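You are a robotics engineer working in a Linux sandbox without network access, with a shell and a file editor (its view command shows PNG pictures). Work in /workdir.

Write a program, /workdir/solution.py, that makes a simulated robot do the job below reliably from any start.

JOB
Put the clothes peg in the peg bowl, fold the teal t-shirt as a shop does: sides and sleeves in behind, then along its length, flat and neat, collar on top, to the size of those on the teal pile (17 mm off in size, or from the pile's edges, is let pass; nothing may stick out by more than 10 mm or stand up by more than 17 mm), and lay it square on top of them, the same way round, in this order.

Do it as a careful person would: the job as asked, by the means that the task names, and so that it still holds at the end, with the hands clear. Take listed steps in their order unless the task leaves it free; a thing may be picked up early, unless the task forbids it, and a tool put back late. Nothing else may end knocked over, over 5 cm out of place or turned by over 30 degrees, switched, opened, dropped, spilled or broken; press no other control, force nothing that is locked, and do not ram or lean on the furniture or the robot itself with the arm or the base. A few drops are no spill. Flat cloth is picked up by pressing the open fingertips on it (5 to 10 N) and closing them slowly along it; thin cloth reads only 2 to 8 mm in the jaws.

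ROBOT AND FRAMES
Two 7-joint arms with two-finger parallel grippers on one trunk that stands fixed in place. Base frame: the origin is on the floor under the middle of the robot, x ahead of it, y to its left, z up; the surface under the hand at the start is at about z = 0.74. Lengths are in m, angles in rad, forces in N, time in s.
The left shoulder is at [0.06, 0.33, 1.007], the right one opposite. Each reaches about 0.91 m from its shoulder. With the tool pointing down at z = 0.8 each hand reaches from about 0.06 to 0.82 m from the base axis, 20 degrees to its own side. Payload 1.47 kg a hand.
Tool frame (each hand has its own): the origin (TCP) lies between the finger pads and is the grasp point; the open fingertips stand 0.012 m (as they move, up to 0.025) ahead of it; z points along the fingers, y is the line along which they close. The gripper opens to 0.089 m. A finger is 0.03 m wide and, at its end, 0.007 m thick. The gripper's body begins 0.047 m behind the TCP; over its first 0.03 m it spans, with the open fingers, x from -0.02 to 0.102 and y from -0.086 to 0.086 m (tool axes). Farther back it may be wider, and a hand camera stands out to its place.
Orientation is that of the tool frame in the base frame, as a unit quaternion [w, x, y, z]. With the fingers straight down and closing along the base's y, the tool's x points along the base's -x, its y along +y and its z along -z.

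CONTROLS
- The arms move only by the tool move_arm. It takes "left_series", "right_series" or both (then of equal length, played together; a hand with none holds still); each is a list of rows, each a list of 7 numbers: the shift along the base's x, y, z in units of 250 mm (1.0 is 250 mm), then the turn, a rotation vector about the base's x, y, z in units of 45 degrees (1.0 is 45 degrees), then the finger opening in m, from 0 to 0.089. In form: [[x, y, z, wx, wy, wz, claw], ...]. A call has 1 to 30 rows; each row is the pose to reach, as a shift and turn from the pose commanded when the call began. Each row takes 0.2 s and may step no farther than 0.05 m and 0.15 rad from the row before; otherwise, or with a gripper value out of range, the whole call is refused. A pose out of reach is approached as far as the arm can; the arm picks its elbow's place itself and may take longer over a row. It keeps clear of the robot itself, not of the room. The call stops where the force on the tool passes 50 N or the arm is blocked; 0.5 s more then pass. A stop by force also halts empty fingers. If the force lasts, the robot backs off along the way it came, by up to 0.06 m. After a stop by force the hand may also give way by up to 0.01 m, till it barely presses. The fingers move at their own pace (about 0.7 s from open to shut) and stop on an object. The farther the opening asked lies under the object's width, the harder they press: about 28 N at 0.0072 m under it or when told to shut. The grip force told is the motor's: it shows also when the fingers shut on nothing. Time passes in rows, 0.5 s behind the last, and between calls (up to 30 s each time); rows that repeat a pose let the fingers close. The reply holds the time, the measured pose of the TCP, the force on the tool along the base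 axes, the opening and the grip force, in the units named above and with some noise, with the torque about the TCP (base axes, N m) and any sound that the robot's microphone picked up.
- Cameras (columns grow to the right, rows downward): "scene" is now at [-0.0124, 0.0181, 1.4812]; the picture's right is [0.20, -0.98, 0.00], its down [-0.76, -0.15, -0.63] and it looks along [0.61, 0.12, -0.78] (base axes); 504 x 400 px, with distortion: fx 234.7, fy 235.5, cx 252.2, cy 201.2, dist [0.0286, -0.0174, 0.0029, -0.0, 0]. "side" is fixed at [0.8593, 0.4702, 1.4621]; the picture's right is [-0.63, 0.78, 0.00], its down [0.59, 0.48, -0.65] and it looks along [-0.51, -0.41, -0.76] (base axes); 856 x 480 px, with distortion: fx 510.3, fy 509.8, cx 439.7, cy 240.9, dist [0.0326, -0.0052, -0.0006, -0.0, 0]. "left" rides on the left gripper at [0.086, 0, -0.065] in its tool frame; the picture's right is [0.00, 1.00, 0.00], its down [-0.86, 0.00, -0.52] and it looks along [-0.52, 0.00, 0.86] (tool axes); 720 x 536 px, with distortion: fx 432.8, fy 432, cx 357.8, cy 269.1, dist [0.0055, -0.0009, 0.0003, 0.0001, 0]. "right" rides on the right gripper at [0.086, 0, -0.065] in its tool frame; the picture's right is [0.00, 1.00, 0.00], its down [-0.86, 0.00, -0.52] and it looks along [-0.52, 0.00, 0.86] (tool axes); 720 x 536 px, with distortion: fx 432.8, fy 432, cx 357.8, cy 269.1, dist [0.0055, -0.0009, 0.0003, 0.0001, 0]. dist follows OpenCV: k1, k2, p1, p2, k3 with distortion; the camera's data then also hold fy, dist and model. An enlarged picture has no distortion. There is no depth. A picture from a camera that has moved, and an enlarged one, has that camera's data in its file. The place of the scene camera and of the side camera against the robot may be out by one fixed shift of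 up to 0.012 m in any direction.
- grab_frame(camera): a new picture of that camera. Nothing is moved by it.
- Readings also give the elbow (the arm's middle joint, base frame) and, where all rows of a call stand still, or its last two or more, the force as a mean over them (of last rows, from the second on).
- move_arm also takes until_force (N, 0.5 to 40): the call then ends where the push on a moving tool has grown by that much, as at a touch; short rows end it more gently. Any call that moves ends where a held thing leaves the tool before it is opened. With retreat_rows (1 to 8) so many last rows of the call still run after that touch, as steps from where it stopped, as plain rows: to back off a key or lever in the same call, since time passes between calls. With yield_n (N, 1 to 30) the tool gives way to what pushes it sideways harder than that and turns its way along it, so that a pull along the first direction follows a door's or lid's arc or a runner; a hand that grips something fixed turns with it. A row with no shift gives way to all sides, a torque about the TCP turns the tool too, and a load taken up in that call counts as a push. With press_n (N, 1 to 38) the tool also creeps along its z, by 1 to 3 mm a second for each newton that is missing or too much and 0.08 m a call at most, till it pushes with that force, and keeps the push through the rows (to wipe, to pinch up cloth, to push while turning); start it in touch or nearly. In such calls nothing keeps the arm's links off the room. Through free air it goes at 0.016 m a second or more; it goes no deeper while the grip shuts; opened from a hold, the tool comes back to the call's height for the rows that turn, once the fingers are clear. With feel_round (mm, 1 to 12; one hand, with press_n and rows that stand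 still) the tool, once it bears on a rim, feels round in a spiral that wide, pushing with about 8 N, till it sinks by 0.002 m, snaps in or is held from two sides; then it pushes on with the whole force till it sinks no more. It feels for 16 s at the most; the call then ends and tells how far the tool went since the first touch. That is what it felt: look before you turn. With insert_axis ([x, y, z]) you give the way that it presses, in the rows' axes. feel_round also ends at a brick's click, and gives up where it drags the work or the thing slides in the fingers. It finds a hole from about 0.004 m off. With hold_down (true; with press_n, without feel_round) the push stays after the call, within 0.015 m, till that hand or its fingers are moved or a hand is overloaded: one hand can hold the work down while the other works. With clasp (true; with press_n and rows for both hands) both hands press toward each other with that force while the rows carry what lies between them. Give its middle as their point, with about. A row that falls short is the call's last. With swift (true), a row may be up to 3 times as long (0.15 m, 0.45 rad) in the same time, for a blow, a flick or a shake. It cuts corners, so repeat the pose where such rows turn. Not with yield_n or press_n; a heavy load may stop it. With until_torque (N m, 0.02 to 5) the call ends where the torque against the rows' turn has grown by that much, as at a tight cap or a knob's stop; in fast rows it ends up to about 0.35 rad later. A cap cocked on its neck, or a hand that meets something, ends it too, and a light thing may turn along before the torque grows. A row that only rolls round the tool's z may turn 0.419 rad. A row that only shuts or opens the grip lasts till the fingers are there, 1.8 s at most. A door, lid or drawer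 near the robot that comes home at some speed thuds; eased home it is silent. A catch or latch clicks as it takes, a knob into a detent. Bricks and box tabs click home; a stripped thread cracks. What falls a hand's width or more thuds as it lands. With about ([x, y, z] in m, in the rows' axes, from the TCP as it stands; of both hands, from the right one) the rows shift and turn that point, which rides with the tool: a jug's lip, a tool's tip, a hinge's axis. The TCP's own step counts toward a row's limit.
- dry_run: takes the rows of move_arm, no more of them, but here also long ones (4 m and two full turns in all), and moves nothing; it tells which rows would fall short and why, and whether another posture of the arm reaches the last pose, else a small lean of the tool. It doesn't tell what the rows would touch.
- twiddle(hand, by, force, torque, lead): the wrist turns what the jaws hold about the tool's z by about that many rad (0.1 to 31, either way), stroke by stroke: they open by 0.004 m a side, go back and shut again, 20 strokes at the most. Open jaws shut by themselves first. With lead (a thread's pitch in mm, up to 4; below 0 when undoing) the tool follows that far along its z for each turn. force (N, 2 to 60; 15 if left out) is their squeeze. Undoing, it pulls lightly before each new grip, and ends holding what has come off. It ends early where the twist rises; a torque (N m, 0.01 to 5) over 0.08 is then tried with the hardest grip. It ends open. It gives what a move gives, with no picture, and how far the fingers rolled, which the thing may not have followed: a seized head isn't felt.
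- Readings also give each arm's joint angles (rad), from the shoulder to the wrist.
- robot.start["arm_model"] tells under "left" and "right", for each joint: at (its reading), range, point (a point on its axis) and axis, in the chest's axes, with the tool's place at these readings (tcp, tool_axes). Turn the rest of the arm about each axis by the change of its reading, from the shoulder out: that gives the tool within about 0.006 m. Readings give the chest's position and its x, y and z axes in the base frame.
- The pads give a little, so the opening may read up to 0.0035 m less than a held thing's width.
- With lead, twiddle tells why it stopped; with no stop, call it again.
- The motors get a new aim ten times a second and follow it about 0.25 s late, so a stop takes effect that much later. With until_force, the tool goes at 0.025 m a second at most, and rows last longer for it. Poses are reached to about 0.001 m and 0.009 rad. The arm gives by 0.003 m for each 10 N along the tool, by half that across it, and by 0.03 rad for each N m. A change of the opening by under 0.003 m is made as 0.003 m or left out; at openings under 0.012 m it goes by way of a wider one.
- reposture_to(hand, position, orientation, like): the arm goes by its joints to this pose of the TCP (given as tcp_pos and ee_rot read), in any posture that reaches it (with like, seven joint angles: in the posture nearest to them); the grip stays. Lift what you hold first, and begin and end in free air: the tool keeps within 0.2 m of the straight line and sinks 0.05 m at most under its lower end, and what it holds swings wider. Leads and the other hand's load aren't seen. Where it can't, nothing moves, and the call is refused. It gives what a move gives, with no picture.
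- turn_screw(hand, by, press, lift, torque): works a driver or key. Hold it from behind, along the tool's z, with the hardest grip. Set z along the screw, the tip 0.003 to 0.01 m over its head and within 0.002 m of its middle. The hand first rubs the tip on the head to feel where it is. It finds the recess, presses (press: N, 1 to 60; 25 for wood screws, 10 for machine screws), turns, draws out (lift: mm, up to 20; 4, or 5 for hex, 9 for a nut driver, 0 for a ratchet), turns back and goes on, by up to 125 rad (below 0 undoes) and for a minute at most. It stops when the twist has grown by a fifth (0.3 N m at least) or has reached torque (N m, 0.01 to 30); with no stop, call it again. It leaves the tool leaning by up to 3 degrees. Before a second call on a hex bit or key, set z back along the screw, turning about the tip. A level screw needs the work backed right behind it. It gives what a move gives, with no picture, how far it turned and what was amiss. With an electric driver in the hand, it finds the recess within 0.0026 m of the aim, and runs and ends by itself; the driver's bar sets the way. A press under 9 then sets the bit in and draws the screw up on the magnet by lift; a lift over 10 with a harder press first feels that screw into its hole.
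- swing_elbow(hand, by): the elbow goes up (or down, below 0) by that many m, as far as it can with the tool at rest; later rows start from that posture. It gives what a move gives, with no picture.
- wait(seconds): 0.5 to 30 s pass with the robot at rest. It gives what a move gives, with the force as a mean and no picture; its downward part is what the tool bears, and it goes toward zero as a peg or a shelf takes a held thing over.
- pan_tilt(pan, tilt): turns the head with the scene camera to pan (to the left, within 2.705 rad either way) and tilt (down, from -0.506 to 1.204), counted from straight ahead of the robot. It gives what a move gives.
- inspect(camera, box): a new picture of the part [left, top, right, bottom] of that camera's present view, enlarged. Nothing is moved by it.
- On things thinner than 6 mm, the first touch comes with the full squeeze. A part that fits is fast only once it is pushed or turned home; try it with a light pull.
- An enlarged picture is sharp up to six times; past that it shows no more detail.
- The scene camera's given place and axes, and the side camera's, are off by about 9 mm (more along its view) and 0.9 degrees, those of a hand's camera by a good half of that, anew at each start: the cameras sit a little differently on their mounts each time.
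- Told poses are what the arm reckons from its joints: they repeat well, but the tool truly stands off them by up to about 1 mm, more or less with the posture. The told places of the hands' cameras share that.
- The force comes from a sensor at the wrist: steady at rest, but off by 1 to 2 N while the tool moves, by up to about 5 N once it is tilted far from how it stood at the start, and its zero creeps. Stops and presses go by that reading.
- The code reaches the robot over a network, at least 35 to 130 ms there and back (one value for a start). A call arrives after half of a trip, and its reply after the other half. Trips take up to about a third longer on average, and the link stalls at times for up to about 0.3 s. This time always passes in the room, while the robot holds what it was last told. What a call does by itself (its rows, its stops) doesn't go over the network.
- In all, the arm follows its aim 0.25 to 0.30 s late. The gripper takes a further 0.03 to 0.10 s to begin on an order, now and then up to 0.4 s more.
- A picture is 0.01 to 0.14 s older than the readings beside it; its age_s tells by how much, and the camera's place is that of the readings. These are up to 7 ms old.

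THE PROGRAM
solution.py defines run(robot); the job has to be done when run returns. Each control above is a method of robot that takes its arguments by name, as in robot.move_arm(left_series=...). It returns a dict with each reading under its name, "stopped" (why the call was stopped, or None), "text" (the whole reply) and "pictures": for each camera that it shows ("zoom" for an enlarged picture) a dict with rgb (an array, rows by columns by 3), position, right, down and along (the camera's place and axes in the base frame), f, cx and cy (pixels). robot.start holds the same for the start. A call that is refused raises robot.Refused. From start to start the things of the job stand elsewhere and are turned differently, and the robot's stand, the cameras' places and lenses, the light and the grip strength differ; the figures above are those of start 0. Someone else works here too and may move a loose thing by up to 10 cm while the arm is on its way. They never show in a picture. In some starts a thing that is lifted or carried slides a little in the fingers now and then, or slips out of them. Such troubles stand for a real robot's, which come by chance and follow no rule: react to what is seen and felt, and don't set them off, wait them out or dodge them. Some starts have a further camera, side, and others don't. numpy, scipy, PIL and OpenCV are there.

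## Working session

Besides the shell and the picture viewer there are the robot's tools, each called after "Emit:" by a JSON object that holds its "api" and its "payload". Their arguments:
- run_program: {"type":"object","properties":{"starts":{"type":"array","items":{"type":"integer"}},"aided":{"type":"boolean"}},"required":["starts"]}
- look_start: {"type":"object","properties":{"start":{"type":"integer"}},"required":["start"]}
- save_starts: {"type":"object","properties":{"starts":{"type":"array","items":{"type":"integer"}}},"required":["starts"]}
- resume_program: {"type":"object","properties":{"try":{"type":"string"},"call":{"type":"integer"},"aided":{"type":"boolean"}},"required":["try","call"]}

Start 0 reads:
time: 0.0
left_tcp_pos: [0.4686, 0.3588, 1.0698]
left_ee_rot: [0.0, 0.001, 1.0, 0.0]
left_contact_force: [0.0, 0.0, 0.0]
left_torque: [0.0, 0.0, 0.0]
left_grip_width: 0.089
left_finger_force: 0.1
left_joint angles: [-1.079, -0.38, 0.834, 1.983, 0.283, 1.428, 2.817]
left_elbow: [0.058, 0.2441, 1.2921]
right_tcp_pos: [0.4519, -0.1004, 1.0457]
right_ee_rot: [0.001, -0.001, 1.0, 0.0]
right_contact_force: [0.0, 0.0, 0.0]
right_torque: [0.0, 0.0, 0.0]
right_grip_width: 0.089
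right_finger_force: 0.0
right_joint angles: [0.531, -0.087, 0.0, 1.911, -0.002, 1.316, -2.611]
right_elbow: [0.083, -0.3161, 1.3029]
chest position: [-0.0, -0.0001, 1.007]
chest axes: [[1.0, 0.0, 0.0], [0.0, 1.0, 0.0], [0.0, 0.0, 1.0]]
head pan, tilt: [0.199, 0.894]
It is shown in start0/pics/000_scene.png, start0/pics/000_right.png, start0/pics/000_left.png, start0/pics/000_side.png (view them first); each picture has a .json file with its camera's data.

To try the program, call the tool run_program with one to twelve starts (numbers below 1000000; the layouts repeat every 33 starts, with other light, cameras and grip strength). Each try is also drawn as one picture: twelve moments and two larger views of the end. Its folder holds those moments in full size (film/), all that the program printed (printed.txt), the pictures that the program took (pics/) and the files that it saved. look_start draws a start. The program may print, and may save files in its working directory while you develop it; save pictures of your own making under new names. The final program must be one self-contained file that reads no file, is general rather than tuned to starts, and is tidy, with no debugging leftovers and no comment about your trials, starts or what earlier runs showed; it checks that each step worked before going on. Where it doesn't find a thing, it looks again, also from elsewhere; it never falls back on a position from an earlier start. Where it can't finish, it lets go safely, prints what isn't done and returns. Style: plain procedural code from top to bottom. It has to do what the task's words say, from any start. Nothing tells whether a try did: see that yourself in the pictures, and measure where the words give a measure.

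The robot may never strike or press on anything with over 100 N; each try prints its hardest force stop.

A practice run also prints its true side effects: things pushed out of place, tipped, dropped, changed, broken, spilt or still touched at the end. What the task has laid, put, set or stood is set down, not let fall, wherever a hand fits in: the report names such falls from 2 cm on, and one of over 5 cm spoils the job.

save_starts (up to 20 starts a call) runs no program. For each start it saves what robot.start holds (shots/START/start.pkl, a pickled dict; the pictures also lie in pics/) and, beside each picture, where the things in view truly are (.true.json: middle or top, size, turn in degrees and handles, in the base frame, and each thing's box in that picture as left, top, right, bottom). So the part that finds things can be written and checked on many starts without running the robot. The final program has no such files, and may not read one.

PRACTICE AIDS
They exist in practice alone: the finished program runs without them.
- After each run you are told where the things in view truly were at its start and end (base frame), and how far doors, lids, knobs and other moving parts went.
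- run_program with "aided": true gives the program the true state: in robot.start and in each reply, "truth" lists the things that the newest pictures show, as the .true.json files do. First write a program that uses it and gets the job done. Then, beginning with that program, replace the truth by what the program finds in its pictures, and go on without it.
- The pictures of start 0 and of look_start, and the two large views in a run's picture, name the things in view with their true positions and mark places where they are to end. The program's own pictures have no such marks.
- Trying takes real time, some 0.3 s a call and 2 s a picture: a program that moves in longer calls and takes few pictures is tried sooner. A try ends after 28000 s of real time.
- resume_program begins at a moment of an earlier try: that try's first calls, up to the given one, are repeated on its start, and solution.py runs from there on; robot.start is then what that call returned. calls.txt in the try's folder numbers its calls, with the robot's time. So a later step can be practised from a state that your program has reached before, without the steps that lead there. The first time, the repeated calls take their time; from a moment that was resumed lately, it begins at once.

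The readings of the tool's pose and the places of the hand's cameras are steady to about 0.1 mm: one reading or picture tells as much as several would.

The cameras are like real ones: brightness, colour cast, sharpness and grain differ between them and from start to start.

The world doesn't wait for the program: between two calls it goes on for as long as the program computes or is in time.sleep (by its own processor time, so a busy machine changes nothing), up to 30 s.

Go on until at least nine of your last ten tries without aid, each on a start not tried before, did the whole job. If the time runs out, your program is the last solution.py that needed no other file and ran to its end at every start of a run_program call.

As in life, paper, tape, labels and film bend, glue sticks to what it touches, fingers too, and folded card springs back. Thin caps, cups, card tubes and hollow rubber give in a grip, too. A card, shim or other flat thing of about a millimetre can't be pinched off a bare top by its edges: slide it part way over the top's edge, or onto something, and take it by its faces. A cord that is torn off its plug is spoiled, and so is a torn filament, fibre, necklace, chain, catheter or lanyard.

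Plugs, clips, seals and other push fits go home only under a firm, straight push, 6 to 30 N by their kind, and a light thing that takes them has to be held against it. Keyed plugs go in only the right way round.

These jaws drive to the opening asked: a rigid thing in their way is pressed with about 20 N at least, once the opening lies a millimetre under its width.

```bash
cd /workdir; ls -laR . | head -60; nproc; free -g; python3 -c "import sys,numpy,scipy,cv2,PIL;print(sys.version,numpy.__version__,scipy.__version__,cv2.__version__,PIL.__version__)"; pip list 2>/dev/null | head -80
```

```text
.:
total 16
drwxr-xr-x  4 agent agent 4096 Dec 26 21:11 .
drwxr-xr-x 22 root  root  4096 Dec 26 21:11 ..
drwxr-xr-x  2 agent agent 4096 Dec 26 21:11 pics
drwxr-xr-x  3 agent agent 4096 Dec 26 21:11 start0

./pics:
total 8
drwxr-xr-x 2 agent agent 4096 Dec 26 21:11 .
drwxr-xr-x 4 agent agent 4096 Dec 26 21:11 ..

./start0:
total 12
drwxr-xr-x 3 agent agent 4096 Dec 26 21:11 .
drwxr-xr-x 4 agent agent 4096 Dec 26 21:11 ..
drwxr-xr-x 2 agent agent 4096 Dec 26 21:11 pics

./start0/pics:
total 1828
drwxr-xr-x 2 agent agent   4096 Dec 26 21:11 .
drwxr-xr-x 3 agent agent   4096 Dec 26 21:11 ..
-rw-r--r-- 1 agent agent    274 Jan  1  1970 000_left.json
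-rw-r--r-- 1 agent agent 483941 Jan  1  1970 000_left.png
-rw-r--r-- 1 agent agent    267 Jan  1  1970 000_right.json
-rw-r--r-- 1 agent agent 487438 Jan  1  1970 000_right.png
-rw-r--r-- 1 agent agent    274 Jan  1  1970 000_scene.json
-rw-r--r-- 1 agent agent 282029 Jan  1  1970 000_scene.png
-rw-r--r-- 1 agent agent    271 Jan  1  1970 000_side.json
-rw-r--r-- 1 agent agent 585358 Jan  1  1970 000_side.png
2
               total        used        free      shared  buff/cache   available
Mem:               3           0           3           0           0           3
Swap:              0           0           0
3.13.15 (main, Aug  5 2026, 12:25:43) [GCC 15.3.0] 2.3.5 1.16.1 4.12.0 12.3.0
```

View /workdir/start0/pics/000_scene.png

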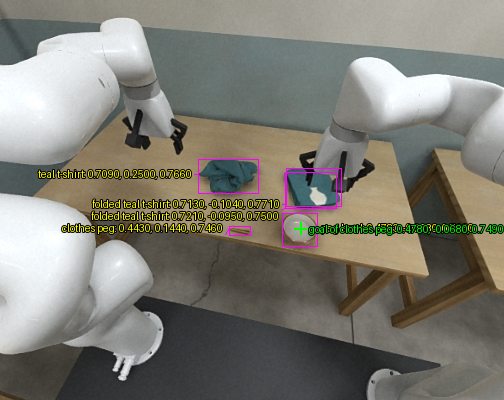

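View /workdir/start0/pics/000_side.png

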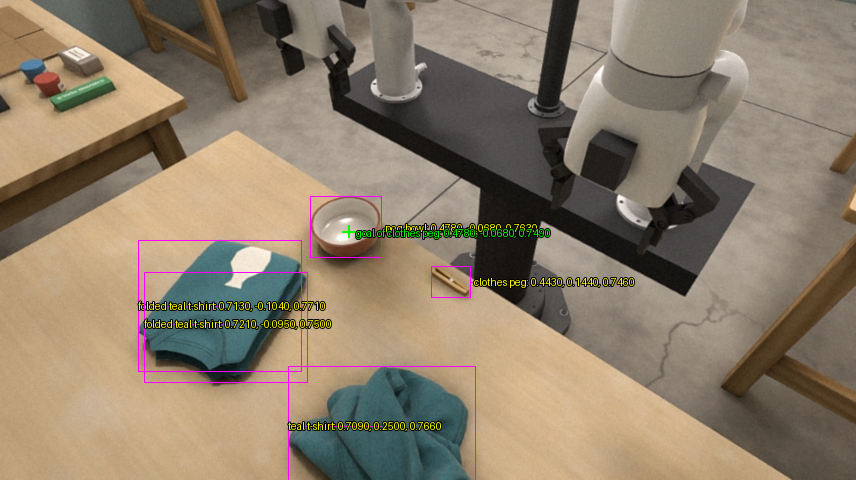

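View /workdir/start0/pics/000_left.png

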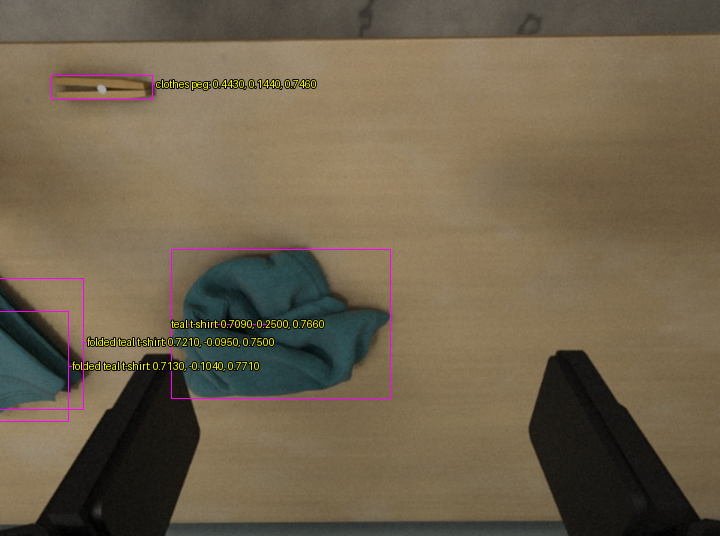

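View /workdir/start0/pics/000_right.png

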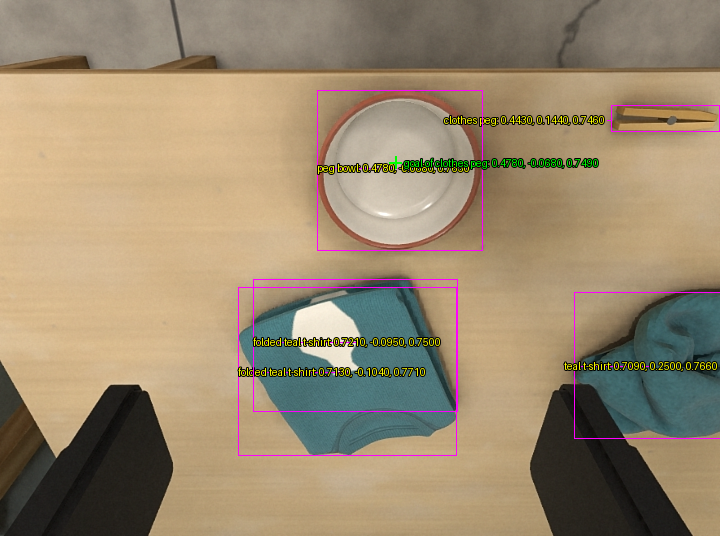

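Emit:
{"api": "save_starts", "payload": {"starts": [0,1,2,3,4,5,6,7,8,9,10,11,12,13,14,15,16,17,18,19]}}

```text
shots/0: start.pkl, pics/000_scene.true.json, pics/000_right.true.json, pics/000_left.true.json, pics/000_side.true.json
shots/1: start.pkl, pics/000_scene.true.json, pics/000_right.true.json, pics/000_left.true.json, pics/000_side.true.json
shots/2: start.pkl, pics/000_scene.true.json, pics/000_right.true.json, pics/000_left.true.json, pics/000_side.true.json
shots/3: start.pkl, pics/000_scene.true.json, pics/000_right.true.json, pics/000_left.true.json, pics/000_side.true.json
shots/4: start.pkl, pics/000_scene.true.json, pics/000_right.true.json, pics/000_left.true.json, pics/000_side.true.json
shots/5: start.pkl, pics/000_scene.true.json, pics/000_right.true.json, pics/000_left.true.json, pics/000_side.true.json
shots/6: start.pkl, pics/000_scene.true.json, pics/000_right.true.json, pics/000_left.true.json, pics/000_side.true.json
shots/7: start.pkl, pics/000_scene.true.json, pics/000_right.true.json, pics/000_left.true.json, pics/000_side.true.json
shots/8: start.pkl, pics/000_scene.true.json, pics/000_right.true.json, pics/000_left.true.json, pics/000_side.true.json
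shots/9: start.pkl, pics/000_scene.true.json, pics/000_right.true.json, pics/000_left.true.json, pics/000_side.true.json
shots/10: start.pkl, pics/000_scene.true.json, pics/000_right.true.json, pics/000_left.true.json, pics/000_side.true.json
shots/11: start.pkl, pics/000_scene.true.json, pics/000_right.true.json, pics/000_left.true.json, pics/000_side.true.json
shots/12: start.pkl, pics/000_scene.true.json, pics/000_right.true.json, pics/000_left.true.json, pics/000_side.true.json
shots/13: start.pkl, pics/000_scene.true.json, pics/000_right.true.json, pics/000_left.true.json, pics/000_side.true.json
shots/14: start.pkl, pics/000_scene.true.json, pics/000_right.true.json, pics/000_left.true.json, pics/000_side.true.json
shots/15: start.pkl, pics/000_scene.true.json, pics/000_right.true.json, pics/000_left.true.json, pics/000_side.true.json
shots/16: start.pkl, pics/000_scene.true.json, pics/000_right.true.json, pics/000_left.true.json, pics/000_side.true.json
shots/17: start.pkl, pics/000_scene.true.json, pics/000_right.true.json, pics/000_left.true.json, pics/000_side.true.json
shots/18: start.pkl, pics/000_scene.true.json, pics/000_right.true.json, pics/000_left.true.json, pics/000_side.true.json
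shots/19: start.pkl, pics/000_scene.true.json, pics/000_right.true.json, pics/000_left.true.json, pics/000_side.true.json
```

```bash
cd /workdir; cat start0/pics/*.json; ls shots shots/0 shots/0/pics; cat shots/0/pics/*scene.true.json
```

```text
{"position": [0.3826, 0.3588, 1.134], "right": [-0.0003, 1.0, -0.0003], "down": [0.8555, 0.0004, 0.5178], "along": [0.5178, -0.0002, -0.8555], "f": 432.8, "cx": 357.8, "cy": 269.1, "fy": 432.0, "dist": [0.0055, -0.0009, 0.0003, 0.0001, 0], "model": "radial", "age_s": 0.023}{"position": [0.365, -0.1, 1.1102], "right": [-0.0028, 1.0, 0.0], "down": [0.8546, 0.0024, 0.5193], "along": [0.5193, 0.0015, -0.8546], "f": 432.8, "cx": 357.8, "cy": 269.1, "fy": 432.0, "dist": [0.0055, -0.0009, 0.0003, 0.0001, 0], "model": "radial", "age_s": 0.035}{"position": [-0.0124, 0.0181, 1.4812], "right": [0.1974, -0.9803, 0.0], "down": [-0.764, -0.1538, -0.6267], "along": [0.6143, 0.1237, -0.7793], "f": 234.7, "cx": 252.2, "cy": 201.2, "fy": 235.5, "dist": [0.0286, -0.0174, 0.0029, -0.0, 0], "model": "radial", "age_s": 0.034}{"position": [0.8593, 0.4702, 1.4621], "right": [-0.632, 0.775, 0.0], "down": [0.5859, 0.4778, -0.6546], "along": [-0.5073, -0.4137, -0.756], "f": 510.3, "cx": 439.7, "cy": 240.9, "fy": 509.8, "dist": [0.0326, -0.0052, -0.0006, -0.0, 0], "model": "radial", "age_s": 0.03}shots:
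0
1
10
11
12
13
14
15
16
17
18
19
2
3
4
5
6
7
8
9

shots/0:
pics
start.pkl

shots/0/pics:
000_left.json
000_left.png
000_left.true.json
000_right.json
000_right.png
000_right.true.json
000_scene.json
000_scene.png
000_scene.true.json
000_side.json
000_side.png
000_side.true.json
{"time_s": 0.0, "things": [{"name": "clothes peg", "centre": [0.443, 0.144, 0.746], "size": [0.074, 0.017, 0.012], "yaw": 89.0, "tilt": 0, "foot_top_z": [0.74, 0.752], "box": [229, 226, 250, 235]}, {"name": "peg bowl", "centre": [0.478, -0.068, 0.763], "size": [0.124, 0.121, 0.046], "yaw": 86.0, "tilt": 0, "foot_top_z": [0.74, 0.786], "box": [282, 213, 317, 246]}, {"name": "teal t-shirt", "centre": [0.709, 0.25, 0.766], "corners": [[0.604, 0.302, 0.745], [0.635, 0.182, 0.771], [0.793, 0.145, 0.747], [0.759, 0.353, 0.748]], "top_z": 0.813, "own_corners": [[0.725, 0.241, 0.741], [0.7, 0.303, 0.741], [0.684, 0.342, 0.745], [0.763, 0.167, 0.741]], "lies_open": 0.24, "neck": [0.726, 0.364, 0.741], "box": [198, 159, 258, 193]}, {"name": "folded teal t-shirt", "centre": [0.713, -0.104, 0.771], "size": [0.189, 0.229, 0.021], "yaw": -70.0, "tilt": 0, "foot_top_z": [0.761, 0.782], "box": [286, 168, 341, 206]}, {"name": "folded teal t-shirt", "centre": [0.721, -0.095, 0.75], "size": [0.189, 0.229, 0.021], "yaw": -72.0, "tilt": 0, "foot_top_z": [0.738, 0.762], "box": [285, 172, 336, 208]}]}
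```

Emit:
{"api": "save_starts", "payload": {"starts": [20,21,22,23,24,25,26,27,28,29,30,31,32,33,34,35,66,67]}}

```text
shots/20: start.pkl, pics/000_scene.true.json, pics/000_right.true.json, pics/000_left.true.json, pics/000_side.true.json
shots/21: start.pkl, pics/000_scene.true.json, pics/000_right.true.json, pics/000_left.true.json, pics/000_side.true.json
shots/22: start.pkl, pics/000_scene.true.json, pics/000_right.true.json, pics/000_left.true.json, pics/000_side.true.json
shots/23: start.pkl, pics/000_scene.true.json, pics/000_right.true.json, pics/000_left.true.json, pics/000_side.true.json
shots/24: start.pkl, pics/000_scene.true.json, pics/000_right.true.json, pics/000_left.true.json, pics/000_side.true.json
shots/25: start.pkl, pics/000_scene.true.json, pics/000_right.true.json, pics/000_left.true.json, pics/000_side.true.json
shots/26: start.pkl, pics/000_scene.true.json, pics/000_right.true.json, pics/000_left.true.json, pics/000_side.true.json
shots/27: start.pkl, pics/000_scene.true.json, pics/000_right.true.json, pics/000_left.true.json, pics/000_side.true.json
shots/28: start.pkl, pics/000_scene.true.json, pics/000_right.true.json, pics/000_left.true.json, pics/000_side.true.json
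shots/29: start.pkl, pics/000_scene.true.json, pics/000_right.true.json, pics/000_left.true.json, pics/000_side.true.json
shots/30: start.pkl, pics/000_scene.true.json, pics/000_right.true.json, pics/000_left.true.json, pics/000_side.true.json
shots/31: start.pkl, pics/000_scene.true.json, pics/000_right.true.json, pics/000_left.true.json, pics/000_side.true.json
shots/32: start.pkl, pics/000_scene.true.json, pics/000_right.true.json, pics/000_left.true.json, pics/000_side.true.json
shots/33: start.pkl, pics/000_scene.true.json, pics/000_right.true.json, pics/000_left.true.json, pics/000_side.true.json
shots/34: start.pkl, pics/000_scene.true.json, pics/000_right.true.json, pics/000_left.true.json, pics/000_side.true.json
shots/35: start.pkl, pics/000_scene.true.json, pics/000_right.true.json, pics/000_left.true.json, pics/000_side.true.json
shots/66: start.pkl, pics/000_scene.true.json, pics/000_right.true.json, pics/000_left.true.json, pics/000_side.true.json
shots/67: start.pkl, pics/000_scene.true.json, pics/000_right.true.json, pics/000_left.true.json, pics/000_side.true.json
```

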